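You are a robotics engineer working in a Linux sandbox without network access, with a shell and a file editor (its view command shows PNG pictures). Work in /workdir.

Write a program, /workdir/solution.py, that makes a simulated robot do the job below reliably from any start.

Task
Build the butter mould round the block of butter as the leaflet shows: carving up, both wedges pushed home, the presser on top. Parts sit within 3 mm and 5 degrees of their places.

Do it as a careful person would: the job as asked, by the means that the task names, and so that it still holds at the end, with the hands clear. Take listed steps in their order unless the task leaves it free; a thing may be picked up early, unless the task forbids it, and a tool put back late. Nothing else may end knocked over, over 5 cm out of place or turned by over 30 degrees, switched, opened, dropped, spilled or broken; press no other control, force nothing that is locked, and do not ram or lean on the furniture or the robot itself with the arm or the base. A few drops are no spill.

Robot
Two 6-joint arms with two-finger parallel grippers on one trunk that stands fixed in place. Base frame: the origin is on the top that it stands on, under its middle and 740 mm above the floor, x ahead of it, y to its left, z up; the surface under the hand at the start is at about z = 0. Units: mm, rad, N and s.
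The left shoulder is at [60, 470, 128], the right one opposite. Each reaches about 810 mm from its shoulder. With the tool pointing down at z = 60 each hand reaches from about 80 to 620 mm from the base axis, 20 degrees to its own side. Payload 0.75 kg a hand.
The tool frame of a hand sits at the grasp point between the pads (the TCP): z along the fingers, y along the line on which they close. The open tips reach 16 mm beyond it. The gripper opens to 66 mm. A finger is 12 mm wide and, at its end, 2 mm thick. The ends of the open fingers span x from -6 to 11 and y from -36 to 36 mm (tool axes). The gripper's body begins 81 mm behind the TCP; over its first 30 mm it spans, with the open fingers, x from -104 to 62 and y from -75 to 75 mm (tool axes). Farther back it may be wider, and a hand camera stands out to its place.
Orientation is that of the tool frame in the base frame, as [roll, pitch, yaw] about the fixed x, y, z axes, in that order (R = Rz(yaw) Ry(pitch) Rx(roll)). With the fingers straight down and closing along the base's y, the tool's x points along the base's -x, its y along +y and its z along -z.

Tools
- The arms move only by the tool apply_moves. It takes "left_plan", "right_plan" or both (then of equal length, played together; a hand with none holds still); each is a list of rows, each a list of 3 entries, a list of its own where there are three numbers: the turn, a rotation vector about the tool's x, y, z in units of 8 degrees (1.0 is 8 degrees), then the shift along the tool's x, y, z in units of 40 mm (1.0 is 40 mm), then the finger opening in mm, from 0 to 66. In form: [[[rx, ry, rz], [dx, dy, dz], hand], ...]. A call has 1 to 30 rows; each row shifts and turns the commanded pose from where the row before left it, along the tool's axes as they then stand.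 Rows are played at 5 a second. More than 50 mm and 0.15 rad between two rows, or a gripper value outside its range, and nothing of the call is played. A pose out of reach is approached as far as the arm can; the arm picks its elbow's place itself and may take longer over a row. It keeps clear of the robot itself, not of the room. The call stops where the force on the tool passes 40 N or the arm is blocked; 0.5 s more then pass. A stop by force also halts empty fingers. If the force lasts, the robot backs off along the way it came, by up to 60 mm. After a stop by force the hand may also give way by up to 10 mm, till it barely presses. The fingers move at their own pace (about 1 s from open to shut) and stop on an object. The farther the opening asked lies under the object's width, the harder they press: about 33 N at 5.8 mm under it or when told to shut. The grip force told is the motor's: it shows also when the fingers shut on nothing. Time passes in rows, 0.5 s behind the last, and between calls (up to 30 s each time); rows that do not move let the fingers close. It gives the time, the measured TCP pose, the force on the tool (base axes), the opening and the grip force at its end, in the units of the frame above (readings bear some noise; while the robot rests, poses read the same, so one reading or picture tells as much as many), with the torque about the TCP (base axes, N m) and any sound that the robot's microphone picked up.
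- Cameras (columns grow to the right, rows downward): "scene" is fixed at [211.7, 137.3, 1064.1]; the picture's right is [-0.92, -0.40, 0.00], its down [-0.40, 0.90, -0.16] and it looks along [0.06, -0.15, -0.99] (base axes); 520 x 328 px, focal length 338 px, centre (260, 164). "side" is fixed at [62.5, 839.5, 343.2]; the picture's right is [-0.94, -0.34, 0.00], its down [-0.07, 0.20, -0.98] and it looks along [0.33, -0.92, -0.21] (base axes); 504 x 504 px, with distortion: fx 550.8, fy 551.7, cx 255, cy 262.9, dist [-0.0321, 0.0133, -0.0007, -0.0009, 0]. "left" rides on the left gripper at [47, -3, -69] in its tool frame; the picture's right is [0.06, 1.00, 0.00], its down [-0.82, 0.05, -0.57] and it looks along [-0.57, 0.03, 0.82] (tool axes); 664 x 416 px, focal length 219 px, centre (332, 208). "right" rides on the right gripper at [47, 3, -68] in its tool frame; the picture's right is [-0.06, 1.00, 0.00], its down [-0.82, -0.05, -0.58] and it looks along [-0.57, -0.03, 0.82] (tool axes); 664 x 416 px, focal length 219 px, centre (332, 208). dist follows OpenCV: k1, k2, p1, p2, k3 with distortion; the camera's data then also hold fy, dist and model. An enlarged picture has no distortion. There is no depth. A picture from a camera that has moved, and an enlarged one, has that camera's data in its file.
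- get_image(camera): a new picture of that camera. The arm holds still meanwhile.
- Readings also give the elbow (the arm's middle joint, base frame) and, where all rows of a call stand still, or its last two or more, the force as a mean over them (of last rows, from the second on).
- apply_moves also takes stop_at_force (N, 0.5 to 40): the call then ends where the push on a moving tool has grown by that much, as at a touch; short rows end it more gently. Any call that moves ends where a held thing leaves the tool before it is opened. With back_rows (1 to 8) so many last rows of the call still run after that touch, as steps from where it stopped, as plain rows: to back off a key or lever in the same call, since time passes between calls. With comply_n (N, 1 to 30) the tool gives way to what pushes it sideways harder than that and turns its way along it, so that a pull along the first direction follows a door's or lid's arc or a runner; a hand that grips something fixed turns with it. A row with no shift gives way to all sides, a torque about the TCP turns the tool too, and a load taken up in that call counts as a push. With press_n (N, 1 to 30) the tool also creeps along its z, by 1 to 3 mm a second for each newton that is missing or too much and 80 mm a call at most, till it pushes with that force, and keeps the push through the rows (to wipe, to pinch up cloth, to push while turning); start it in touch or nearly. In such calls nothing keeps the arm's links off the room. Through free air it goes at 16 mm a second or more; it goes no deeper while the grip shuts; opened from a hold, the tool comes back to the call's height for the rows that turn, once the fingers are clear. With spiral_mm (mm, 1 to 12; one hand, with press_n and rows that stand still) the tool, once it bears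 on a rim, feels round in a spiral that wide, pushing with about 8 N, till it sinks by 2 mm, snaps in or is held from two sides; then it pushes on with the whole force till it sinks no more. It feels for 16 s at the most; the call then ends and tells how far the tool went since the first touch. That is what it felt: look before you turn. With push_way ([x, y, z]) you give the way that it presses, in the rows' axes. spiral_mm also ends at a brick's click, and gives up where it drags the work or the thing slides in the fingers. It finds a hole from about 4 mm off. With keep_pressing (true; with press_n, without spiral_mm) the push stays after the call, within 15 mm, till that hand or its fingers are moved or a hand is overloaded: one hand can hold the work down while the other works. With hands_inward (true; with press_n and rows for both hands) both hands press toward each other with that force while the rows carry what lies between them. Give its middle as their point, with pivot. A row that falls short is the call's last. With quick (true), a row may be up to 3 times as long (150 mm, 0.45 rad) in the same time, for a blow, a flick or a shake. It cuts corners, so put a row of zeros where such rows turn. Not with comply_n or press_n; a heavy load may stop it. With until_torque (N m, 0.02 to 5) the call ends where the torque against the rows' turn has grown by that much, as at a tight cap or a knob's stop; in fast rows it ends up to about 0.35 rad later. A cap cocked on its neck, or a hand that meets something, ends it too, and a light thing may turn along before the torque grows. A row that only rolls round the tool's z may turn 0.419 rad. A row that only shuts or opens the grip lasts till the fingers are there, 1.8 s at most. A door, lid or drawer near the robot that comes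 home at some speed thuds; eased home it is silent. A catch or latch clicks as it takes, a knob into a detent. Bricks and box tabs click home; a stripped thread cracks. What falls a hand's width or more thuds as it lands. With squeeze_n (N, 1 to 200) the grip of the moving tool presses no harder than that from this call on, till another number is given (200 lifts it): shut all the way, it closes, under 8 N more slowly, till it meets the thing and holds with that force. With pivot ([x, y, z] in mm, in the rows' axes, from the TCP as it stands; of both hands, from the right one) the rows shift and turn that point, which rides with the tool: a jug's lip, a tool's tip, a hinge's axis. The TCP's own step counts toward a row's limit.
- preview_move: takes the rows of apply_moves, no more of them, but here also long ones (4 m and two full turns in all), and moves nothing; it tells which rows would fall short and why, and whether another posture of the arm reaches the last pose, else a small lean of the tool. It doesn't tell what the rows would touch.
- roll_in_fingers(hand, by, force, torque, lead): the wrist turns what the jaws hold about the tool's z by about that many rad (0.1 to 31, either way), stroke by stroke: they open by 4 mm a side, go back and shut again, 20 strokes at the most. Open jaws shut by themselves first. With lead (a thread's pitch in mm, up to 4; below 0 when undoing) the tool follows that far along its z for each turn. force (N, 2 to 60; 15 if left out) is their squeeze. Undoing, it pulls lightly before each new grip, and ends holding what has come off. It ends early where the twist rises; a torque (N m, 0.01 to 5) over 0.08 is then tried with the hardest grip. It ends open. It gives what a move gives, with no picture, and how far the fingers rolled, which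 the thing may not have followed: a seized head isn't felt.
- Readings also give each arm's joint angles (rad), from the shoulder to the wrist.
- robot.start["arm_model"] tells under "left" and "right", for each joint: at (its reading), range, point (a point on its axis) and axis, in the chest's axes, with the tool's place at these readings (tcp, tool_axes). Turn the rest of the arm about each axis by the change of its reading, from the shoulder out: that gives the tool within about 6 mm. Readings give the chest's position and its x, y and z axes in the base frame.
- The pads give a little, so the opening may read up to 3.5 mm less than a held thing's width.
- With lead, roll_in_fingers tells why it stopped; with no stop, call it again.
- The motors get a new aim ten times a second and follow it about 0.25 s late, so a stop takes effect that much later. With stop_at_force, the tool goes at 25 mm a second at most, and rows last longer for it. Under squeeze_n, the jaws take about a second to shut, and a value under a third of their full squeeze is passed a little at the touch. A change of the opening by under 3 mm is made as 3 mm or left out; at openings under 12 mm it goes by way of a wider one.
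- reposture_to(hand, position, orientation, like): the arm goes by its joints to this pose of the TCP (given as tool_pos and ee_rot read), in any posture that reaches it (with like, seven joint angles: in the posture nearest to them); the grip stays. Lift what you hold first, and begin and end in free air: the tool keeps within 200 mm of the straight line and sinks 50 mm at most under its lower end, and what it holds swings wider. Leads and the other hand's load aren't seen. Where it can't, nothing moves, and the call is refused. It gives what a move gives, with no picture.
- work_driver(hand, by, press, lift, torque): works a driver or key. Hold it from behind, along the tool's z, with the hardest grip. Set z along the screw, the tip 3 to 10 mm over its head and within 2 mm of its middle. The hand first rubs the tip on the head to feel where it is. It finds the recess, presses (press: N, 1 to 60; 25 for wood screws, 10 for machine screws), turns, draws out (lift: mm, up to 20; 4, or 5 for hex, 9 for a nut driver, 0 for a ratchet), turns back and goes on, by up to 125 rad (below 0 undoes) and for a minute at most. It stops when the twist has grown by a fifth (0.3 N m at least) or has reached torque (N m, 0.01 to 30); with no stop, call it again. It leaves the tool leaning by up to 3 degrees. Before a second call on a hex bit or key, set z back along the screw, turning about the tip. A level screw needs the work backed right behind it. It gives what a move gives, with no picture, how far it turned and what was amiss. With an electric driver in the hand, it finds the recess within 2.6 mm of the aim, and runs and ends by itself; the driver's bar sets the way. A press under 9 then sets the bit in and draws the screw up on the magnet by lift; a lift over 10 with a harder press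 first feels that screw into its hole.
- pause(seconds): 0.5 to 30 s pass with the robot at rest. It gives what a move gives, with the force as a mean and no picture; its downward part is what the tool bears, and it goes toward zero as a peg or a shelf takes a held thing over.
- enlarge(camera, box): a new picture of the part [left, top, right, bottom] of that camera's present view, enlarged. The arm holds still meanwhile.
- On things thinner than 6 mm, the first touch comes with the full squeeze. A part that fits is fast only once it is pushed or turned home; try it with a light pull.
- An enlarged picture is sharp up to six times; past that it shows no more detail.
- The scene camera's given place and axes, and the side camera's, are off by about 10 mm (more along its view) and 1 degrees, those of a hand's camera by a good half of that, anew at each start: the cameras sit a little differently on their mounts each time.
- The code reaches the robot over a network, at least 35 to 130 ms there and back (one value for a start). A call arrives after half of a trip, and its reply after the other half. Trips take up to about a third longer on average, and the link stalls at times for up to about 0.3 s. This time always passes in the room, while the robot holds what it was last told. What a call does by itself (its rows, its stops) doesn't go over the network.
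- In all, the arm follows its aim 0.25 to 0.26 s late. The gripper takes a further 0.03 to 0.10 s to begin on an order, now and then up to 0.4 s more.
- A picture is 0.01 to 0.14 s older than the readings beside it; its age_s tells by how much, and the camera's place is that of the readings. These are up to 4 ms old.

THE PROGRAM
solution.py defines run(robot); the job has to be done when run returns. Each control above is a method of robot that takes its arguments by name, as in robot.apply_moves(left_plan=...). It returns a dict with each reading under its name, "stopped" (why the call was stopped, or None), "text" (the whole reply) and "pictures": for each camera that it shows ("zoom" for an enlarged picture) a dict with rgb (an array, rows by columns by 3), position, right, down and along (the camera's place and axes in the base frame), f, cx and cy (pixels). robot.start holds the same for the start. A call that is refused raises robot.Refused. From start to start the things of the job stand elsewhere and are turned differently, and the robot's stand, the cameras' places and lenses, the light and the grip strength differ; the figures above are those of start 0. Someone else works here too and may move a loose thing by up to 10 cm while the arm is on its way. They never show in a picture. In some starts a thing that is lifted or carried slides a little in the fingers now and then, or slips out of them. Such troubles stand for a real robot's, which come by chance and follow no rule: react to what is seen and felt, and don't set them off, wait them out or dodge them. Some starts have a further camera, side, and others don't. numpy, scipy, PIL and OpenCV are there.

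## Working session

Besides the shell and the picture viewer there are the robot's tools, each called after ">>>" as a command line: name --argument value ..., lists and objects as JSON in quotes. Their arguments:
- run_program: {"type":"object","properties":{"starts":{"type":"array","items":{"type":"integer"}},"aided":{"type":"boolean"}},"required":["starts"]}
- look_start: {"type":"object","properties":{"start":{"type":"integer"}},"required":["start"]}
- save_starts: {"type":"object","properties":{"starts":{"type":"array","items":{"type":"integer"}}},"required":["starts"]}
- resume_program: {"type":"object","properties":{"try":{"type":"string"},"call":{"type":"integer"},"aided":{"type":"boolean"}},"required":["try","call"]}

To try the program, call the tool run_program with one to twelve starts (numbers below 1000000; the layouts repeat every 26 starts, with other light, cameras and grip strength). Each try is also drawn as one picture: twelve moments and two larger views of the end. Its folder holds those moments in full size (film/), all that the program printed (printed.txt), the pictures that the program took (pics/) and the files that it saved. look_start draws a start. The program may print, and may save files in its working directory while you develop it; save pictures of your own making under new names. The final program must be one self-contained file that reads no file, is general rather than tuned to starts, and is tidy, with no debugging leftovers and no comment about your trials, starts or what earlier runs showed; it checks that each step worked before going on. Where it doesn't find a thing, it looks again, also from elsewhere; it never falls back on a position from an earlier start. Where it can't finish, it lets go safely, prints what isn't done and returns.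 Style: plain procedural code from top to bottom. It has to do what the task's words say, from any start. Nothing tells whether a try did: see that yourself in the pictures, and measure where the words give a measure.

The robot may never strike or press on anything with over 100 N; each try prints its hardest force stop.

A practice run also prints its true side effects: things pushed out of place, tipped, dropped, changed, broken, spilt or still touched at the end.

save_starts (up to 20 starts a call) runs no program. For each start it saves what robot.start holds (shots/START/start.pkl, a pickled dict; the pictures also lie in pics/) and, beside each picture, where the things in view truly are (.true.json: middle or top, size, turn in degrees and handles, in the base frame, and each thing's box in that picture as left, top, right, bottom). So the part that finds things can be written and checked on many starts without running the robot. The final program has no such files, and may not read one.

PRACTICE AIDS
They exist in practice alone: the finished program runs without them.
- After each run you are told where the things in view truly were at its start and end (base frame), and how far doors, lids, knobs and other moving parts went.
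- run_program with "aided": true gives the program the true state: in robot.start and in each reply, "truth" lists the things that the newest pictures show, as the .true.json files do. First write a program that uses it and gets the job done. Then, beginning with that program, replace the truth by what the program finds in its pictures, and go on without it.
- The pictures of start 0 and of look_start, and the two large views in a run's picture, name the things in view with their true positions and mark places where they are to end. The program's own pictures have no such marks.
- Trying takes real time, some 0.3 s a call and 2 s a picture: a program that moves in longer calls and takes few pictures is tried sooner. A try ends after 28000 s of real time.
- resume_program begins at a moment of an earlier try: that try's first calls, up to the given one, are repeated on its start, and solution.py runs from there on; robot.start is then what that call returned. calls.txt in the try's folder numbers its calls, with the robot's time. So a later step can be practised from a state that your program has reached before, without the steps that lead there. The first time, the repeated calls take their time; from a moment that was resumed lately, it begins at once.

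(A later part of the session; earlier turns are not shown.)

>>> run_program --starts '[26,53,80,107,135,162]' --aided true

```text
start 26: the program ran to its end; ended at 951 s after 612 calls; force stops 0; side effects: none; picture: runs/020_start26/film.png
truly, at the start (base frame, mm): butter mould bed middle [389.0, -16.0, 32.0], turned -59.0 degrees; carved wheat plate middle [198.0, 61.0, 8.0], turned -96.0 degrees; block of cold butter middle [175.0, 280.0, 28.0], turned -65.0 degrees; grooved side board middle [407.0, 301.0, 61.0], turned -89.0 degrees; grooved side board middle [459.0, 302.0, 61.0], turned -89.0 degrees; end board middle [432.0, -210.0, 48.0], turned -4.0 degrees; end board middle [484.0, -214.0, 48.0], turned -4.0 degrees; wedge middle [285.0, -218.0, 57.0], turned -55.0 degrees; tie bar middle [201.0, -389.0, 8.0], turned 84.0 degrees; wedge middle [321.0, -269.0, 57.0], turned -55.0 degrees; tie bar middle [123.0, -236.0, 8.0], turned 18.0 degrees; presser middle [225.0, -98.0, 30.0], turned 84.0 degrees; wedge block middle [303.0, -243.0, 18.0], turned -55.0 degrees; short drying block middle [458.0, -212.0, 12.0], turned -94.0 degrees; butter slab middle [208.0, 283.0, 3.0], turned -91.0 degrees; long drying block middle [433.0, 302.0, 12.0], turned -89.0 degrees
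truly, at the end (base frame, mm): butter mould bed middle [390.0, -16.0, 32.0], turned -59.0 degrees; carved wheat plate middle [391.0, -17.0, 26.0], turned -59.0 degrees; block of cold butter middle [390.0, -17.0, 55.0], turned -57.0 degrees; grooved side board middle [421.0, 3.0, 65.0], turned -59.0 degrees; grooved side board middle [360.0, -34.0, 65.0], turned 121.0 degrees; end board middle [356.0, 40.0, 58.0], turned -59.0 degrees; end board middle [424.0, -72.0, 58.0], turned -59.0 degrees; wedge middle [431.0, 8.0, 67.0], turned 121.0 degrees; tie bar middle [348.0, 53.0, 105.0], turned -58.0 degrees; wedge middle [349.0, -41.0, 67.0], turned 121.0 degrees; tie bar middle [432.0, -84.0, 105.0], turned 121.0 degrees; presser middle [390.0, -16.0, 107.0], turned 121.0 degrees; butter slab middle [208.0, 283.0, 3.0], turned -91.0 degrees; wedge block middle [301.0, -245.0, 18.0], turned -56.0 degrees; long drying block middle [432.0, 302.0, 12.0], turned -89.0 degrees
real 988 s, cpu 176 s seated 11 looks 97

start 53: the program ran to its end; ended at 157 s after 123 calls; force stops 0; side effects: none; picture: runs/020_start53/film.png
truly, at the start (base frame, mm): butter mould bed middle [364.0, 99.0, 32.0], turned 127.0 degrees; carved wheat plate middle [205.0, 294.0, 8.0], turned -8.0 degrees; block of cold butter middle [216.0, 530.0, 28.0], turned -80.0 degrees; grooved side board middle [384.0, 419.0, 61.0], turned -110.0 degrees; grooved side board middle [433.0, 401.0, 61.0], turned -110.0 degrees; end board middle [333.0, -139.0, 48.0], turned 5.0 degrees; end board middle [385.0, -135.0, 48.0], turned 5.0 degrees; wedge middle [476.0, -253.0, 57.0], turned -100.0 degrees; tie bar middle [212.0, -306.0, 8.0], turned 33.0 degrees; wedge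 middle [465.0, -314.0, 57.0], turned -100.0 degrees; tie bar middle [136.0, -64.0, 8.0], turned 154.0 degrees; presser middle [127.0, 171.0, 30.0], turned -101.0 degrees; short drying block middle [359.0, -137.0, 12.0], turned -85.0 degrees; wedge block middle [471.0, -283.0, 18.0], turned -100.0 degrees; leaflet middle [610.0, 28.0, 133.0], turned -87.0 degrees; long drying block middle [409.0, 410.0, 12.0], turned -110.0 degrees
truly, at the end (base frame, mm): butter mould bed middle [364.0, 99.0, 32.0], turned 127.0 degrees; carved wheat plate middle [364.0, 98.0, 26.0], turned -53.0 degrees; block of cold butter middle [216.0, 530.0, 28.0], turned -80.0 degrees; grooved side board middle [384.0, 419.0, 61.0], turned -110.0 degrees; grooved side board middle [433.0, 401.0, 61.0], turned -110.0 degrees; end board middle [333.0, -139.0, 48.0], turned 5.0 degrees; end board middle [385.0, -135.0, 48.0], turned 5.0 degrees; wedge middle [476.0, -253.0, 57.0], turned -100.0 degrees; tie bar middle [212.0, -306.0, 8.0], turned 33.0 degrees; wedge middle [465.0, -314.0, 57.0], turned -100.0 degrees; tie bar middle [136.0, -64.0, 8.0], turned 154.0 degrees; presser middle [127.0, 171.0, 30.0], turned -101.0 degrees; butter slab middle [216.0, 459.0, 3.0], turned -92.0 degrees; long drying block middle [409.0, 410.0, 12.0], turned -110.0 degrees; wedge block middle [471.0, -283.0, 18.0], turned -100.0 degrees
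c66 TROUBLE the left hand met something
c85 TROUBLE the left hand met something
c104 TROUBLE the left hand met something
c123 TROUBLE the left hand met something
c123 GAVE UP the left hand met something
real 157 s, cpu 28 s seated 1 looks 15

start 80: the program ran to its end; ended at 381 s after 295 calls; force stops 0; side effects: none; picture: runs/020_start80/film.png
truly, at the start (base frame, mm): butter mould bed middle [316.0, -48.0, 32.0], turned -88.0 degrees; carved wheat plate middle [126.0, 22.0, 8.0], turned -72.0 degrees; block of cold butter middle [249.0, 391.0, 28.0], turned 46.0 degrees; grooved side board middle [380.0, 234.0, 61.0], turned -93.0 degrees; grooved side board middle [432.0, 231.0, 61.0], turned -93.0 degrees; end board middle [325.0, -252.0, 48.0], turned -9.0 degrees; end board middle [377.0, -260.0, 48.0], turned -9.0 degrees; wedge middle [363.0, -420.0, 57.0], turned -106.0 degrees; tie bar middle [456.0, -358.0, 8.0], turned -28.0 degrees; wedge middle [346.0, -479.0, 57.0], turned -106.0 degrees; tie bar middle [182.0, -379.0, 8.0], turned -178.0 degrees; presser middle [171.0, -216.0, 30.0], turned -95.0 degrees; short drying block middle [351.0, -256.0, 12.0], turned -99.0 degrees; wedge block middle [354.0, -450.0, 18.0], turned -106.0 degrees; leaflet middle [579.0, -34.0, 133.0], turned -92.0 degrees; long drying block middle [406.0, 232.0, 12.0], turned -93.0 degrees
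truly, at the end (base frame, mm): butter mould bed middle [317.0, -49.0, 32.0], turned -88.0 degrees; carved wheat plate middle [317.0, -49.0, 26.0], turned -87.0 degrees; block of cold butter middle [317.0, -50.0, 55.0], turned 92.0 degrees; grooved side board middle [380.0, 237.0, 69.0], turned -92.0 degrees; grooved side board middle [431.0, 231.0, 61.0], turned -93.0 degrees; end board middle [325.0, -252.0, 48.0], turned -9.0 degrees; end board middle [377.0, -260.0, 48.0], turned -9.0 degrees; wedge middle [363.0, -420.0, 57.0], turned -106.0 degrees; tie bar middle [456.0, -358.0, 8.0], turned -28.0 degrees; wedge middle [346.0, -479.0, 57.0], turned -106.0 degrees; tie bar middle [182.0, -379.0, 8.0], turned -178.0 degrees; presser middle [171.0, -216.0, 30.0], turned -95.0 degrees; short drying block middle [351.0, -256.0, 12.0], turned -99.0 degrees; long drying block middle [405.0, 233.0, 12.0], turned -93.0 degrees; butter slab middle [268.0, 354.0, 3.0], turned -82.0 degrees; leaflet middle [579.0, -34.0, 133.0], turned -92.0 degrees
c36 TROUBLE the plate is not where it was
c129   STOP 129 stopped in row 7 (left hand): the held thing left the tool; the commanded pose is now the measured one | t: 165.9 left_
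c129 TROUBLE the left hand met something
c190   STOP 190 stopped in row 9 (left hand): the held thing left the tool; the commanded pose is now the measured one | t: 249.1 left_
c195 TROUBLE the side board and the mould do not look as expected
c295 GAVE UP cannot find the side board
real 390 s, cpu 78 s seated 2 looks 27

start 107: the program ran to its end; ended at 987 s after 562 calls; force stops 0; side effects: none; picture: runs/020_start107/film.png
truly, at the start (base frame, mm): butter mould bed middle [394.0, -76.0, 32.0], turned 172.0 degrees; carved wheat plate middle [143.0, -14.0, 8.0], turned 118.0 degrees; block of cold butter middle [182.0, 284.0, 28.0], turned -130.0 degrees; grooved side board middle [416.0, 227.0, 61.0], turned -63.0 degrees; grooved side board middle [463.0, 251.0, 61.0], turned -63.0 degrees; end board middle [328.0, -229.0, 48.0], turned -18.0 degrees; end board middle [378.0, -245.0, 48.0], turned -18.0 degrees; wedge middle [479.0, -391.0, 57.0], turned -105.0 degrees; tie bar middle [192.0, -206.0, 8.0], turned 150.0 degrees; wedge middle [463.0, -451.0, 57.0], turned -105.0 degrees; tie bar middle [189.0, -341.0, 8.0], turned -83.0 degrees; presser middle [336.0, -455.0, 30.0], turned 168.0 degrees; wedge block middle [471.0, -421.0, 18.0], turned -105.0 degrees; long drying block middle [440.0, 239.0, 12.0], turned -63.0 degrees; short drying block middle [353.0, -237.0, 12.0], turned -108.0 degrees; leaflet middle [654.0, -31.0, 133.0], turned -93.0 degrees
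truly, at the end (base frame, mm): butter mould bed middle [394.0, -76.0, 32.0], turned 172.0 degrees; carved wheat plate middle [394.0, -75.0, 26.0], turned 172.0 degrees; block of cold butter middle [395.0, -77.0, 55.0], turned 172.0 degrees; grooved side board middle [389.0, -111.0, 65.0], turned 172.0 degrees; grooved side board middle [399.0, -40.0, 65.0], turned -8.0 degrees; end board middle [458.0, -85.0, 58.0], turned -8.0 degrees; end board middle [329.0, -66.0, 58.0], turned 172.0 degrees; wedge middle [402.0, -28.0, 67.0], turned -8.0 degrees; tie bar middle [314.0, -64.0, 105.0], turned 172.0 degrees; wedge middle [388.0, -123.0, 67.0], turned -8.0 degrees; tie bar middle [473.0, -87.0, 105.0], turned 172.0 degrees; presser middle [394.0, -76.0, 107.0], turned 172.0 degrees; butter slab middle [211.0, 287.0, 3.0], turned -108.0 degrees; wedge block middle [468.0, -422.0, 18.0], turned -106.0 degrees; short drying block middle [350.0, -239.0, 12.0], turned -108.0 degrees
real 981 s, cpu 156 s seated 11 looks 90

start 135: the program ran to its end; ended at 1054 s after 705 calls; force stops 0; side effects: none; picture: runs/020_start135/film.png
truly, at the start (base frame, mm): butter mould bed middle [257.0, 56.0, 32.0], turned -78.0 degrees; carved wheat plate middle [240.0, 285.0, 8.0], turned 49.0 degrees; block of cold butter middle [226.0, 490.0, 28.0], turned -132.0 degrees; grooved side board middle [409.0, 255.0, 61.0], turned -79.0 degrees; grooved side board middle [460.0, 264.0, 61.0], turned -79.0 degrees; end board middle [378.0, -137.0, 48.0], turned 10.0 degrees; end board middle [429.0, -128.0, 48.0], turned 10.0 degrees; wedge middle [401.0, -235.0, 57.0], turned -88.0 degrees; tie bar middle [573.0, -169.0, 8.0], turned -88.0 degrees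; wedge middle [403.0, -297.0, 57.0], turned -88.0 degrees; tie bar middle [149.0, -132.0, 8.0], turned -17.0 degrees; presser middle [283.0, -308.0, 30.0], turned 97.0 degrees; long drying block middle [434.0, 259.0, 12.0], turned -79.0 degrees; wedge block middle [402.0, -266.0, 18.0], turned -88.0 degrees; leaflet middle [615.0, 161.0, 133.0], turned -90.0 degrees; short drying block middle [403.0, -132.0, 12.0], turned -80.0 degrees
truly, at the end (base frame, mm): butter mould bed middle [257.0, 56.0, 32.0], turned -78.0 degrees; carved wheat plate middle [257.0, 55.0, 26.0], turned 102.0 degrees; block of cold butter middle [255.0, 55.0, 55.0], turned 102.0 degrees; grooved side board middle [292.0, 64.0, 65.0], turned -78.0 degrees; grooved side board middle [222.0, 49.0, 65.0], turned 102.0 degrees; end board middle [244.0, 120.0, 58.0], turned 102.0 degrees; end board middle [270.0, -7.0, 58.0], turned 102.0 degrees; wedge middle [210.0, 46.0, 67.0], turned 102.0 degrees; tie bar middle [273.0, -21.0, 105.0], turned -78.0 degrees; wedge middle [304.0, 65.0, 67.0], turned -78.0 degrees; tie bar middle [240.0, 136.0, 105.0], turned -78.0 degrees; presser middle [256.0, 57.0, 107.0], turned -78.0 degrees; butter slab middle [271.0, 470.0, 3.0], turned -100.0 degrees; wedge block middle [400.0, -266.0, 18.0], turned -89.0 degrees; long drying block middle [432.0, 260.0, 12.0], turned -79.0 degrees
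c77 TROUBLE the left hand met something
c103 TROUBLE the left hand met something
c129 TROUBLE the left hand met something
c425 TROUBLE the wedge does not sit right
real 1055 s, cpu 172 s seated 11 looks 105

start 162: the program ran to its end; ended at 877 s after 536 calls; force stops 0; side effects: none; picture: runs/020_start162/film.png
truly, at the start (base frame, mm): butter mould bed middle [169.0, -33.0, 32.0], turned -99.0 degrees; carved wheat plate middle [247.0, 159.0, 8.0], turned -91.0 degrees; block of cold butter middle [238.0, 418.0, 26.0], turned -165.0 degrees; grooved side board middle [443.0, 288.0, 61.0], turned -85.0 degrees; grooved side board middle [495.0, 293.0, 61.0], turned -85.0 degrees; end board middle [354.0, -181.0, 48.0], turned 22.0 degrees; end board middle [402.0, -161.0, 48.0], turned 22.0 degrees; wedge middle [365.0, -327.0, 57.0], turned -102.0 degrees; tie bar middle [429.0, -492.0, 8.0], turned 48.0 degrees; wedge middle [352.0, -387.0, 57.0], turned -102.0 degrees; tie bar middle [324.0, -502.0, 8.0], turned 39.0 degrees; presser middle [229.0, -271.0, 30.0], turned 66.0 degrees; wedge block middle [358.0, -357.0, 18.0], turned -102.0 degrees; short drying block middle [378.0, -171.0, 12.0], turned -68.0 degrees; leaflet middle [651.0, -36.0, 133.0], turned -89.0 degrees; long drying block middle [469.0, 291.0, 12.0], turned -85.0 degrees
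truly, at the end (base frame, mm): butter mould bed middle [169.0, -33.0, 32.0], turned -99.0 degrees; carved wheat plate middle [169.0, -33.0, 26.0], turned 81.0 degrees; block of cold butter middle [170.0, -33.0, 55.0], turned -99.0 degrees; grooved side board middle [204.0, -39.0, 65.0], turned -99.0 degrees; grooved side board middle [134.0, -27.0, 65.0], turned 81.0 degrees; end board middle [180.0, 31.0, 58.0], turned 80.0 degrees; end board middle [159.0, -98.0, 58.0], turned -100.0 degrees; wedge middle [122.0, -25.0, 67.0], turned 81.0 degrees; tie bar middle [182.0, 47.0, 105.0], turned 80.0 degrees; wedge middle [216.0, -42.0, 67.0], turned 81.0 degrees; tie bar middle [157.0, -112.0, 105.0], turned -100.0 degrees; presser middle [169.0, -33.0, 107.0], turned 81.0 degrees; butter slab middle [313.0, 377.0, 3.0], turned -93.0 degrees; wedge block middle [356.0, -357.0, 18.0], turned -102.0 degrees; long drying block middle [465.0, 291.0, 12.0], turned -85.0 degrees
real 884 s, cpu 147 s seated 11 looks 87
```

```bash
cd /workdir && wc -l src/*.py dev/*.py && ls runs | tail -30
```

```text
   120 src/10_base.py
   173 src/20_shapes.py
   208 src/30_vision.py
   320 src/40_motion.py
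   141 src/50_look.py
   207 src/60_survey.py
   222 src/70_plan.py
   233 src/80_work.py
  1730 dev/_all.py
     1 dev/_res.py
    17 dev/b1.py
    21 dev/bias.py
   106 dev/dbg.py
    49 dev/exp1.py
    62 dev/exp2.py
    15 dev/exp3.py
    24 dev/exp4.py
    25 dev/exp5.py
    29 dev/geo_all.py
    18 dev/geo_all2.py
    30 dev/geo_bed.py
    53 dev/geo_finger.py
    18 dev/id1.py
    16 dev/id2.py
    19 dev/id3.py
     9 dev/id4.py
    22 dev/j1.py
    71 dev/lib0.py
   829 dev/lib1.py
    47 dev/off.py
    12 dev/p1.py
    15 dev/p2.py
    12 dev/plot.py
     9 dev/raw.py
     5 dev/res.py
    28 dev/s1.py
    17 dev/s2.py
    28 dev/s3.py
    20 dev/s4.py
    13 dev/s5.py
    13 dev/s6.py
    19 dev/s7.py
    35 dev/shapes0.py
     9 dev/t1.py
    26 dev/t2.py
   190 dev/vis0.py
     5 dev/w1.py
     9 dev/w2.py
     9 dev/w3.py
     4 dev/x1.py
  5313 total
011_start10
012_start10
013_start1
013_start34
013_start4
014_start10
015_start0
015_start11
015_start2
015_start27
015_start29
015_start31
015_start33
015_start35
015_start38
015_start4
015_start6
015_start8
016_start10
017_start10
018_start10
019_start10
019_start38
019_start4
020_start107
020_start135
020_start162
020_start26
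020_start53
020_start80
```

```bash
cd /workdir && cat src/10_base.py src/20_shapes.py src/30_vision.py
```

```text
"""Build the butter mould round the block of butter, in the leaflet's order.

Every thing is a small solid model. The cameras fit these models to the edges in their
pictures, which tells where things lie and where the hands truly are. One hand carries
a part, the other one watches, and the last millimetres are found by touch.
Units are mm and rad; a pose is a 4 x 4 matrix.
"""
import itertools

import cv2
import numpy as np
from scipy.linalg import block_diag
from scipy.spatial.transform import Rotation

inv = np.linalg.inv
norm = np.linalg.norm
RANDOM = np.random.default_rng(0)


# ---------------------------------------------------------------- poses

def frame(axes, origin=(0, 0, 0)):
    pose = np.eye(4)
    pose[:3, :3] = axes
    pose[:3, 3] = origin
    return pose


def shift(x=0, y=0, z=0):
    return np.array([[1, 0, 0, x], [0, 1, 0, y], [0, 0, 1, z], [0, 0, 0, 1.0]])


def rot_x(angle):
    c, s = np.cos(angle), np.sin(angle)
    return np.array([[1, 0, 0, 0], [0, c, -s, 0], [0, s, c, 0], [0, 0, 0, 1]])


def rot_y(angle):
    c, s = np.cos(angle), np.sin(angle)
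    return np.array([[c, 0, s, 0], [0, 1, 0, 0], [-s, 0, c, 0], [0, 0, 0, 1]])


def rot_z(angle):
    c, s = np.cos(angle), np.sin(angle)
    return np.array([[c, -s, 0, 0], [s, c, 0, 0], [0, 0, 1, 0], [0, 0, 0, 1]])


HALF_TURN = rot_z(np.pi)


def from_steps(steps):
    """The pose that a shift and a rotation vector (six numbers) lead to."""
    return frame(Rotation.from_rotvec(steps[3:]).as_matrix(), steps[:3])


def to_steps(pose):
    return np.r_[pose[:3, 3], Rotation.from_matrix(pose[:3, :3]).as_rotvec()]


def carry(pose, points):
    return points @ pose[:3, :3].T + pose[:3, 3]


def apart(a, b):
    """Distance and angle between two poses."""
    steps = to_steps(inv(a) @ b)
    return norm(steps[:3]), norm(steps[3:])


def between(a, b, mm, rad):
    """Evenly spaced poses from a (left out) to b."""
    steps = to_steps(inv(a) @ b)
    count = int(max(norm(steps[:3]) / mm, norm(steps[3:]) / rad)) + 1
    return [a @ from_steps(steps * k / count) for k in range(1, count + 1)]


def heading(pose):
    return np.arctan2(pose[1, 0], pose[0, 0])


# ---------------------------------------------------------------- the arms' geometry

HANDS = ('left', 'right')
OTHER = {'left': 'right', 'right': 'left'}
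SENSE = {'left': -1, 'right': 1}
SHOULDER = {'left': np.array([60, 470, 128.0]), 'right': np.array([60, -470, 128.0])}
UPPER_ARM, FOREARM, WRIST_TO_TOOL = np.array([60, 0, 300.0]), 300, 200
JOINT_LOW = np.array([-1.9, -1.7, 0.3, -2.6, 0.3, -3.02])
JOINT_HIGH = np.array([1.9, 1.18, 2.9, 2.6, 2.15, 3.02])


def arm_links(hand, q):
    """Elbow, wrist and tool pose for the six joint angles q."""
    sense = SENSE[hand]
    upper = rot_z(sense * q[0]) @ rot_y(q[1])
    lower = upper @ rot_y(q[2])
    elbow = SHOULDER[hand] + upper[:3, :3] @ UPPER_ARM
    wrist = elbow + FOREARM * lower[:3, 2]
    tool = lower @ rot_z(sense * q[3]) @ rot_y(q[4]) @ rot_z(sense * q[5])
    tool[:3, 3] = wrist + WRIST_TO_TOOL * tool[:3, 2]
    return elbow, wrist, tool


def tool_at(hand, q):
    return arm_links(hand, q)[2]


def joints_for(hand, tool):
    """Joint angles for a tool pose, elbow up; None where it is out of reach."""
    sense, upper = SENSE[hand], norm(UPPER_ARM)
    x, y, z = tool[:3, 3] - WRIST_TO_TOOL * tool[:3, 2] - SHOULDER[hand]
    cos = (x * x + y * y + z * z - upper ** 2 - FOREARM ** 2) / (2 * upper * FOREARM)
    if abs(cos) > 1:
        return None
    bend, crook = np.arccos(cos), np.arctan2(UPPER_ARM[0], UPPER_ARM[2])
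    lean = np.arctan2(np.hypot(x, y), z) - np.arctan2(FOREARM * np.sin(bend), upper + FOREARM * cos)
    swing = np.arctan2(y, x)
    m = (rot_z(swing) @ rot_y(lean + bend)).T @ tool
    return np.array([sense * swing, lean - crook, bend + crook, sense * np.arctan2(m[1, 2], m[0, 2]),
                     np.arccos(np.clip(m[2, 2], -1, 1)), sense * np.arctan2(m[2, 1], -m[2, 0])])


# ---------------------------------------------------------------- models of the things

COLOUR = {'table': (110, 128, 148), 'oak': (145, 112, 84), 'beech': (190, 164, 130), 'walnut': (88, 63, 52),
          'pin': (130, 100, 72), 'butter': (240, 223, 164), 'paper': (198, 184, 168), 'white': (214, 208, 203),
          'black': (45, 45, 45), 'hole': (33, 22, 18)}


def oblong(x0, x1, y0, y1, z):
    return np.array([[x0, y0, z], [x1, y0, z], [x1, y1, z], [x0, y1, z]], float)


def loft(low, high, stuff):
    """The convex solid between two outlines: its faces, edges and enclosing ball."""
    corners = np.r_[low, high]
    middle = corners.mean(0)
    low_next, high_next = np.roll(low, -1, 0), np.roll(high, -1, 0)
    lids = [np.cross(ring[1] - ring[0], ring[2] - ring[1]) for ring in (low, high)]
    normals = np.r_[np.cross(high_next - low, high - low_next), lids]
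    on_face = np.r_[low, low[:1], high[:1]]
    normals *= (np.sign(np.sum(normals * (on_face - middle), 1)) / norm(normals, axis=1))[:, None]
    edges = np.stack([np.r_[low, high, low], np.r_[low_next, high_next, high]], 1)
    return dict(normals=normals, offsets=np.sum(normals * on_face, 1), edges=edges, middle=middle,
                radius=norm(corners - middle, axis=1).max(), stuff=stuff)


def block(x0, x1, y0, y1, z0, z1, stuff):
    return loft(oblong(x0, x1, y0, y1, z0), oblong(x0, x1, y0, y1, z1), stuff)


def bevelled_foot(x, y):
    return loft(oblong(2.3 - x, x - 2.3, 2.3 - y, y - 2.3, 0), oblong(-x, x, -y, y, 4.5), 'beech')


def turned(x, outline, stuff, sides=12):
    """A round piece standing at x, from a list of (radius, height)."""
    angle = np.arange(sides) * 2 * np.pi / sides
    rings = [np.c_[x + r * np.cos(angle), r * np.sin(angle), np.full(sides, z)] for r, z in outline]
    return [loft(low, high, stuff) for low, high in zip(rings, rings[1:])]


def rounded(x, y, height, radius, stuff):
    """A block with all its edges rounded off."""
    arc = np.radians([15, 45, 75])
    out, up = np.array([np.cos(arc), np.sin(arc)]) / np.cos(arc[0])
    rings = []
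    for wide, z in zip(np.r_[out[::-1], out], np.r_[radius * (1 - up[::-1]), height - radius * (1 - up)]):
        ring = np.c_[x + radius * (wide * out - 1), y + radius * (wide * up - 1), np.full(3, z)]
        ring = np.r_[ring, ring[::-1] * (-1, 1, 1)]
        rings.append(np.r_[ring, ring * (-1, -1, 1)])
    return [loft(low, high, stuff) for low, high in zip(rings, rings[1:])]


def rack(x, y, height, slot):
    """A block with two dark slots in its top."""
    return [block(-x, x, -y, y, 0, height, 'walnut')] + mirrored([block(*slot, 8, height + 0.02, 'hole')], -1, -1)


def mirrored(solids, x, y):
    """The solids together with their image under x -> x * sign, y -> y * sign."""
    signs = np.array([x, y, 1.0])
    return solids + [dict(solid, **{key: solid[key] * signs for key in ('normals', 'edges', 'middle')})
                     for solid in solids]


BED_QUARTER = [block(90.35, 105, 29.7, 42.3, 0, 18, 'oak'), block(13, 20, 44, 66, 18, 60, 'oak'),
               loft(oblong(13, 20, 44, 66, 60), oblong(15, 20, 44, 66, 64), 'oak')]
BED_HALF = mirrored(BED_QUARTER, -1, 1) + turned(35, [(4, 18), (4, 24), (2.75, 26)], 'beech') + [
    block(-105, 105, 42.3, 66, 0, 18, 'oak'), block(-90.35, 90.35, 29.7, 42.3, 0, 12, 'oak'),
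    loft(oblong(-13, 13, 48, 66, 18), oblong(-13, 13, 53, 66, 60), 'oak'),
    loft(oblong(-13, 13, 53, 66, 60), oblong(-13, 13, 56, 66, 64), 'oak')]
SIDE_END = [block(70.4, 90, -6, 6, 4.5, 85, 'beech'), block(59.6, 70.4, -1, 6, 4.5, 85, 'beech')] + turned(
    80.3, [(3.5, 85), (3.5, 103), (2.25, 105)], 'pin')
WEDGE_OUTLINES = [oblong(-x, x, -y, y, z)
                  for x, y, z in ((10, 3, 0), (12, 3.23, 4), (12, 6.5, 60), (12, 6.5, 95), (10, 4.5, 97))]

# Each model has its origin in the middle of its foot, x along its length and z up.
SOLIDS = {
    'bed': [block(-105, 105, -29.7, 29.7, 0, 18, 'oak')] + mirrored(BED_HALF, -1, -1),
    'plate': [block(-59, 59, -29, 29, 0, 15, 'beech')],
    'butter': rounded(56, 26.5, 44, 4.2, 'butter'),
    'side board': [block(-59.6, 59.6, -6, 6, 4.5, 85, 'beech'), bevelled_foot(90, 6)] + mirrored(SIDE_END, -1, 1),
    'end board': [block(-34.5, 34.5, -5, 5, 4.5, 79, 'beech'), bevelled_foot(34.5, 5)],
    'wedge': [loft(low, high, 'walnut') for low, high in zip(WEDGE_OUTLINES, WEDGE_OUTLINES[1:])],
    'tie bar': [block(-50, 50, -8, 8, 0, 15, 'walnut')]
    + mirrored(turned(36, [(4.3, 14), (4.3, 15.02)], 'hole'), -1, 1),
    'presser': [block(-58.5, 58.5, -29, 29, 0, 12, 'beech')]
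    + turned(0, [(11, 12), (11, 38), (16.2, 41), (16.2, 55), (11.2, 60)], 'beech', 16),
    'leaflet': [loft(oblong(-210, 210, -96.7, -96.6, 5.5), oblong(-210, 210, 56, 56.1, 264), 'paper')],
    'long rack': rack(103.5, 45, 24, (-90.8, 90.8, 19.3, 32.7)),
    'short rack': rack(47.5, 44, 24, (-35.3, 35.3, 20.3, 31.7)),
    'wedge rack': rack(62, 23, 36, (18.2, 43.8, -5.2, 5.2)),
}

# Plain boxes round each thing, to keep clear of.
BOXES = {
    'bed': [(-105, 105, -66, 66, 0, 18), (-20, 20, 44, 66, 0, 64), (-20, 20, -66, -44, 0, 64),
            (-39, 39, -4, 4, 0, 26)],
    'side board': [(-90, 90, -6, 6, 0, 85), (76.8, 83.8, -3.5, 3.5, 85, 105), (-83.8, -76.8, -3.5, 3.5, 85, 105)],
    'presser': [(-58.5, 58.5, -29, 29, 0, 12), (-16, 16, -16, 16, 0, 60)],
    'leaflet': [(-210, 210, 21 * step - 96, 96, 0, 38 * step + 38) for step in range(7)],
}
for key, solids in SOLIDS.items():
    corners = np.concatenate([solid['edges'][:, 0] for solid in solids])
    BOXES.setdefault(key, [tuple(np.c_[corners.min(0), corners.max(0)].ravel())])

# A hand, in the tool's axes. A finger is a row of outlines, measured from its own jaw.
FINGER_OUTLINES = [oblong(-1.5, 8.4, -0.15, 1.45, 16), oblong(-16.55, 16.55, 4.06, 19.6, -25),
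                   oblong(-27, 27, 7, 30, -58), oblong(-22, 22, 7, 30, -81)]
FINGER = [loft(FINGER_OUTLINES[1], FINGER_OUTLINES[0], 'black'),
          dict(loft(FINGER_OUTLINES[2], FINGER_OUTLINES[1], 'black'), edges=np.zeros((0, 2, 3)))]
GRIPPER_BOXES = [(-30, 25, -75, 75, -112, -81), (38, 64, -14, 14, -108, -76), (-45, 30, -32, 32, -230, -112),
                 (-108, -45, -26, 26, -162, -105)]
GRIPPER = [block(*box, 'black') for box in GRIPPER_BOXES]


# ---------------------------------------------------------------- the picture of the world

# Each node is a thing, a hand or a camera, with its pose in its parent (None: the robot's base).
NODES = {}


def kind(name):
    return name.rstrip(' 12')


def put(name, parent, pose, solids=None):
    if solids is None:
        solids = SOLIDS.get(kind(name), ())
    NODES[name] = dict(parent=parent, pose=pose, home=pose, solids=solids)


def world(name):
    if name is None:
        return np.eye(4)
    return world(NODES[name]['parent']) @ NODES[name]['pose']


def attach(name, parent, pose=None):
    """Let a node ride with another one, from where it is or from the given place in the world."""
    NODES[name].update(pose=inv(world(parent)) @ (world(name) if pose is None else pose), parent=parent)


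def move_node(name, pose):
    attach(name, NODES[name]['parent'], pose)


def set_poses(poses):
    for name, pose in poses.items():
        NODES[name]['pose'] = pose


def rides_on(name, carrier):
    while name is not None and name != carrier:
        name = NODES[name]['parent']
    return name is not None


def things(carrier=None):
    """The things on the table, or a carrier with the things that ride on it."""
    if carrier is not None:
        return [name for name in NODES if kind(name) in BOXES and rides_on(name, carrier)]
    return [name for name in NODES if kind(name) in BOXES and not any(rides_on(name, hand) for hand in HANDS)]


def corners_of(names):
    return np.concatenate([carry(world(name), np.array(list(itertools.product(box[:2], box[2:4], box[4:]))))
                           for name in names for box in BOXES[kind(name)]])


def foot_of(name):
    return oblong(*BOXES[kind(name)][0][:4], 0)


# ---------------------------------------------------------------- fitting the models to pictures

TABLE_TOP = 1.0
# Brightness and two colour differences, from the logarithms of red, green and blue.
TINTS = np.array([[1 / 3, 1 / 3, 1 / 3], [0.9, 0, -0.9], [-0.6, 1.2, -0.6]])
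STUFFS = list(COLOUR)
LOG_COLOUR = np.log([COLOUR[stuff] for stuff in STUFFS])


def project(view, points):
    """Pixels and depths of points of the world."""
    local = carry(inv(world(view['camera'])), points)
    return view['f'] * local[..., :2] / np.maximum(local[..., 2:], 1) + view['centre'], local[..., 2]


def rays(view, pixels):
    local = np.c_[(pixels - view['centre']) / view['f'], np.ones(len(pixels))]
    return local @ world(view['camera'])[:3, :3].T


def inside(view, pixels, border=0):
    size = np.array(view['rgb'].shape[1::-1])
    return np.all((pixels > border) & (pixels < size - border), -1)


def cast(view, pixels, names=NODES):
    """Depth, surface normal and stuff that the models show at these pixels."""
    eye, way = world(view['camera'])[:3, 3], rays(view, pixels)
    depth = (TABLE_TOP - eye[2]) / np.minimum(way[:, 2], -1e-3)
    normal = np.tile([0, 0, 1.0], (len(way), 1))
    stuff = np.full(len(way), STUFFS.index('table'))
    length = norm(way, axis=1)
    for name in names:
        pose = world(name)
        start, local = carry(inv(pose), eye), way @ pose[:3, :3]
        for solid in NODES[name]['solids']:
            to_middle = solid['middle'] - start
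            near = np.flatnonzero((local @ to_middle / length) ** 2 > to_middle @ to_middle - solid['radius'] ** 2)
            if not len(near):
                continue
            slope = local[near] @ solid['normals'].T + 1e-12
            reach = (solid['offsets'] - solid['normals'] @ start) / slope
            entries = np.where(slope < 0, reach, -1e9)
            entry = entries.max(1)
            hit = (entry < np.where(slope < 0, 1e9, reach).min(1)) & (entry > 0) & (entry < depth[near])
            depth[near[hit]] = entry[hit]
            normal[near[hit]] = solid['normals'][entries[hit].argmax(1)] @ pose[:3, :3].T
            stuff[near[hit]] = STUFFS.index(solid['stuff'])
    return depth, normal, stuff


def edge_marks(view, names, spacing=7):
    """Points on the edges of these nodes that should show, with the change of colour across them."""
    rows = []
    for number, name in enumerate(names):
        edges, pose = np.concatenate([solid['edges'] for solid in NODES[name]['solids']]), world(name)
        ends, depth = project(view, carry(pose, edges))
        length = norm(ends[:, 1] - ends[:, 0], axis=1)
        count = (np.clip(np.round(length / spacing), length > 2.5, 150) * (depth.max(1) > 15)).astype(int)
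        edge = np.repeat(np.arange(len(edges)), count)
        share = (np.arange(len(edge)) - (np.cumsum(count) - count)[edge] + 0.5) / count[edge]
        run = edges[edge, 1] - edges[edge, 0]
        point = edges[edge, 0] + run * share[:, None]
        pixel, depth = project(view, carry(pose, point))
        along = project(view, carry(pose, point + 1e-4 * run))[0] - pixel
        along /= norm(along, axis=1, keepdims=True) + 1e-12
        row = np.c_[point, pixel, -along[:, 1], along[:, 0], depth, np.full(len(edge), number)]
        rows.append(row[(depth > 15) & inside(view, pixel, 6)])
    rows = np.concatenate(rows)
    pixel, across, depth = rows[:, 3:5], rows[:, 5:7], rows[:, 7]
    probes = [pixel + step * across for step in (-0.25, 0.25, -2.5, 2.5)]
    reach, normal, stuff = [a.reshape(4, len(rows), *a.shape[1:]) for a in cast(view, np.concatenate(probes))]
    spot = rays(view, pixel) * depth[:, None]
    touches = np.array([abs(np.sum(normal[k] * (rays(view, probes[k]) * reach[k][:, None] - spot), 1)) < 0.05
                        for k in (0, 1)])
    in_sight = touches.any(0) & (touches | (reach[:2] > depth)).all(0)
    in_sight &= reach[:2].max(0) > depth * (1 - 2 / view['f']) - 0.4
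    shows = (np.sum(normal[0] * normal[1], 1) < 0.8) | (stuff[0] != stuff[1])
    shows |= ~touches.all(0) & (abs(reach[0] - reach[1]) > 2)
    shade = LOG_COLOUR[stuff] + 0.45 * np.clip(normal[..., 2:], 0, 1)
    alone = (abs(shade[2:] - shade[:2]).max(2) < 0.15).all(0)
    black = stuff[:2] == STUFFS.index('black')
    change = (shade[1] - shade[0]) @ TINTS.T
    change[black.any(0), 1:] = 0
    keep = in_sight & shows & alone & ~black.all(0)
    return dict(names=names, point=rows[keep, :3], across=across[keep], node=rows[keep, 8].astype(int),
                change=change[keep], plain=(stuff[0] != stuff[1])[keep])


def marks_in_world(marks):
    poses = np.array([world(name) for name in marks['names']])[marks['node']]
    return np.einsum('nij,nj->ni', poses[:, :3, :3], marks['point']) + poses[:, :3, 3]


def edge_strength(slope, change):
    """How well a slope of the tints agrees with the expected change of colour."""
    size = norm(change, axis=-1)
    agreeing = np.sum(slope * change, -1) / (size + 1e-9)
    return np.where(size > 0.2, np.maximum(agreeing, -0.25 * agreeing), 0.7 * abs(slope[..., 0]))


def find_edges(view, marks, spread):
    """For each mark the nearest good edge of the picture, and how far it can be trusted."""
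    pixel, across = project(view, marks_in_world(marks))[0], marks['across']
    if not len(pixel):
        return pixel, np.zeros(0)
    offsets = np.arange(-int(2.5 * spread) - 4, int(2.5 * spread) + 5)
    profile = 0
    for step in range(-2, 3):
        start = pixel + step * across[:, ::-1] * (1, -1) - 0.5
        grid = (start[:, None] + offsets[:, None] * across[:, None]).astype(np.float32)
        profile += cv2.remap(view['rgb'], grid, None, cv2.INTER_LINEAR, borderMode=cv2.BORDER_REPLICATE) / 5
    level = cv2.blur(profile, (9, 1)) + 12
    slope = cv2.filter2D(profile, -1, np.array([[-0.25, -0.5, 0, 0.5, 0.25]]))
    strength = edge_strength((slope / level) @ TINTS.T, marks['change'][:, None])
    peak = np.zeros(strength.shape, bool)
    peak[:, 2:-2] = (strength[:, 2:-2] > strength[:, 1:-3]) & (strength[:, 2:-2] >= strength[:, 3:-1])
    merit = peak * strength ** 2 / (strength ** 2 + 0.07 ** 2) * np.exp(-0.5 * (offsets / (spread + 0.7)) ** 2)
    each, best = np.arange(len(pixel)), np.clip(merit.argmax(1), 2, len(offsets) - 3)
    strength = edge_strength((slope / level[each, best][:, None]) @ TINTS.T, marks['change'][:, None])
    before, top, after = (strength[each, best + k] for k in (-1, 0, 1))
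    offset = offsets[best] + np.clip(0.5 * (before - after) / np.minimum(before - 2 * top + after, -1e-6), -1, 1)
    return pixel + offset[:, None] * across, (merit.max(1) > 0) * top ** 2 / (top ** 2 + 0.07 ** 2)


def sensitivity(view, marks, free):
    """By how many pixels each mark moves across its edge as each free node shifts and turns."""
    camera, points = world(view['camera']), marks_in_world(marks)
    local = carry(inv(camera), points)
    pull = np.c_[marks['across'], -np.sum(marks['across'] * local[:, :2], 1) / local[:, 2]]
    pull = pull * view['f'] / local[:, 2:] @ camera[:3, :3].T
    columns = []
    for name in free:
        sign = np.array([rides_on(seen, name) for seen in marks['names']], float) - rides_on(view['camera'], name)
        pose = world(name)
        own = pull @ pose[:3, :3]
        columns.append(sign[marks['node'], None] * np.c_[own, np.cross(carry(inv(pose), points), own)])
    return np.hstack(columns)


def fit(sights, free, spreads=(6, 4, 2.5, 1.5, 1), expected=None):
    """Move the free nodes till the models lie on the pictures' edges.

    sights lists (view, names of the nodes to fit in it); free gives each node's leeway round its
    expected pose, as six standard deviations or as a covariance. Returns, for each name, the share of its
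    edges found; a missing edge counts less where it has the same stuff on both sides.
    """
    expected = {name: NODES[name]['pose'] for name in free} | (expected or {})
    stiffness = inv(block_diag(*[each if np.ndim(each) == 2 else np.diag(each) ** 2 for each in free.values()]))
    for spread in spreads:
        found = []
        for view, names in sights:
            marks = view['marks'] = edge_marks(view, names)
            found.append((view, marks) + find_edges(view, marks, spread))
        for narrowing in (0.8, 0.55, 0.35):
            strain = np.concatenate([to_steps(inv(expected[name]) @ NODES[name]['pose']) for name in free])
            matrix, drive = stiffness.copy(), -stiffness @ strain
            for view, marks, edge, trust in found:
                miss = np.sum((edge - project(view, marks_in_world(marks))[0]) * marks['across'], 1)
                weight = trust / (1 + (miss / max(0.7, spread * narrowing)) ** 2) ** 2 / (1 + 0.3 * spread) ** 2
                slopes = sensitivity(view, marks, free)
                matrix += slopes.T * weight @ slopes
                drive += slopes.T * weight @ miss
                marks['good'] = (abs(miss) < 1.2) & (trust > 0.25)
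            for name, steps in zip(free, np.linalg.solve(matrix, drive).reshape(-1, 6)):
                NODES[name]['pose'] = NODES[name]['pose'] @ from_steps(steps)
    tally = {}
    for view, marks, _, _ in found:
        counts = np.c_[marks['good'], np.where(marks['good'] | marks['plain'], 1, 0.4)]
        view['share'] = counts[:, 0].sum() / (counts[:, 1].sum() + 5)
        for number, name in enumerate(marks['names']):
            for key in (name, 'all'):
                tally[key] = tally.get(key, (0, 5)) + counts[marks['node'] == number].sum(0)
    return {name: good / count for name, (good, count) in tally.items()}


def steps_grid(**ranges):
    """All combinations of small motions; each axis is given as (extent, spacing)."""
    axes = []
    for axis in ('x', 'y', 'z', 'rx', 'ry', 'rz'):
        extent, spacing = ranges.get(axis, (0, 1))
        axes.append(np.arange(-round(extent / spacing), round(extent / spacing) + 1) * spacing)
    return np.stack(np.meshgrid(*axes), -1).reshape(-1, 6).astype(float)


def best_motion(sights, pivot, steps, blur_mm):
    """Of the given motions about the pivot, the one that best lays the models on the edges."""
    score, turns = np.zeros(len(steps)), Rotation.from_rotvec(steps[:, 3:]).as_matrix()
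    for view, names in sights:
        marks = edge_marks(view, names, 10)
        if not len(marks['node']):
            continue
        some = RANDOM.permutation(len(marks['node']))[:200]
        points, across = marks_in_world(marks)[some], marks['across'][some].astype(np.float32)
        blur = np.clip(blur_mm * view['f'] / np.median(project(view, points)[1]), 1, 12)
        tints = (np.log(cv2.GaussianBlur(view['rgb'], (0, 0), blur) + 12) @ TINTS.T).astype(np.float32)
        slopes = [cv2.Sobel(tints, -1, dx, 1 - dx, scale=0.3 * blur) for dx in (1, 0)]
        local = carry(inv(pivot), points)
        for some_steps in np.array_split(np.arange(len(steps)), len(steps) // 2000 + 1):
            tried = local @ turns[some_steps].transpose(0, 2, 1) + steps[some_steps, None, :3]
            pixel = (project(view, carry(pivot, tried))[0] - 0.5).astype(np.float32)
            right, down = (cv2.remap(slope, pixel, None, cv2.INTER_NEAREST) for slope in slopes)
            strength = edge_strength(right * across[:, :1] + down * across[:, 1:], marks['change'][some])
            strength = np.maximum(strength - norm(right * across[:, 1:] - down * across[:, :1], axis=-1), 0)
            score[some_steps] += np.sum(strength / (strength + 0.25), 1)
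    return pivot @ from_steps(steps[np.argmax(score - 1e-6 * norm(steps, axis=1))]) @ inv(pivot)
```

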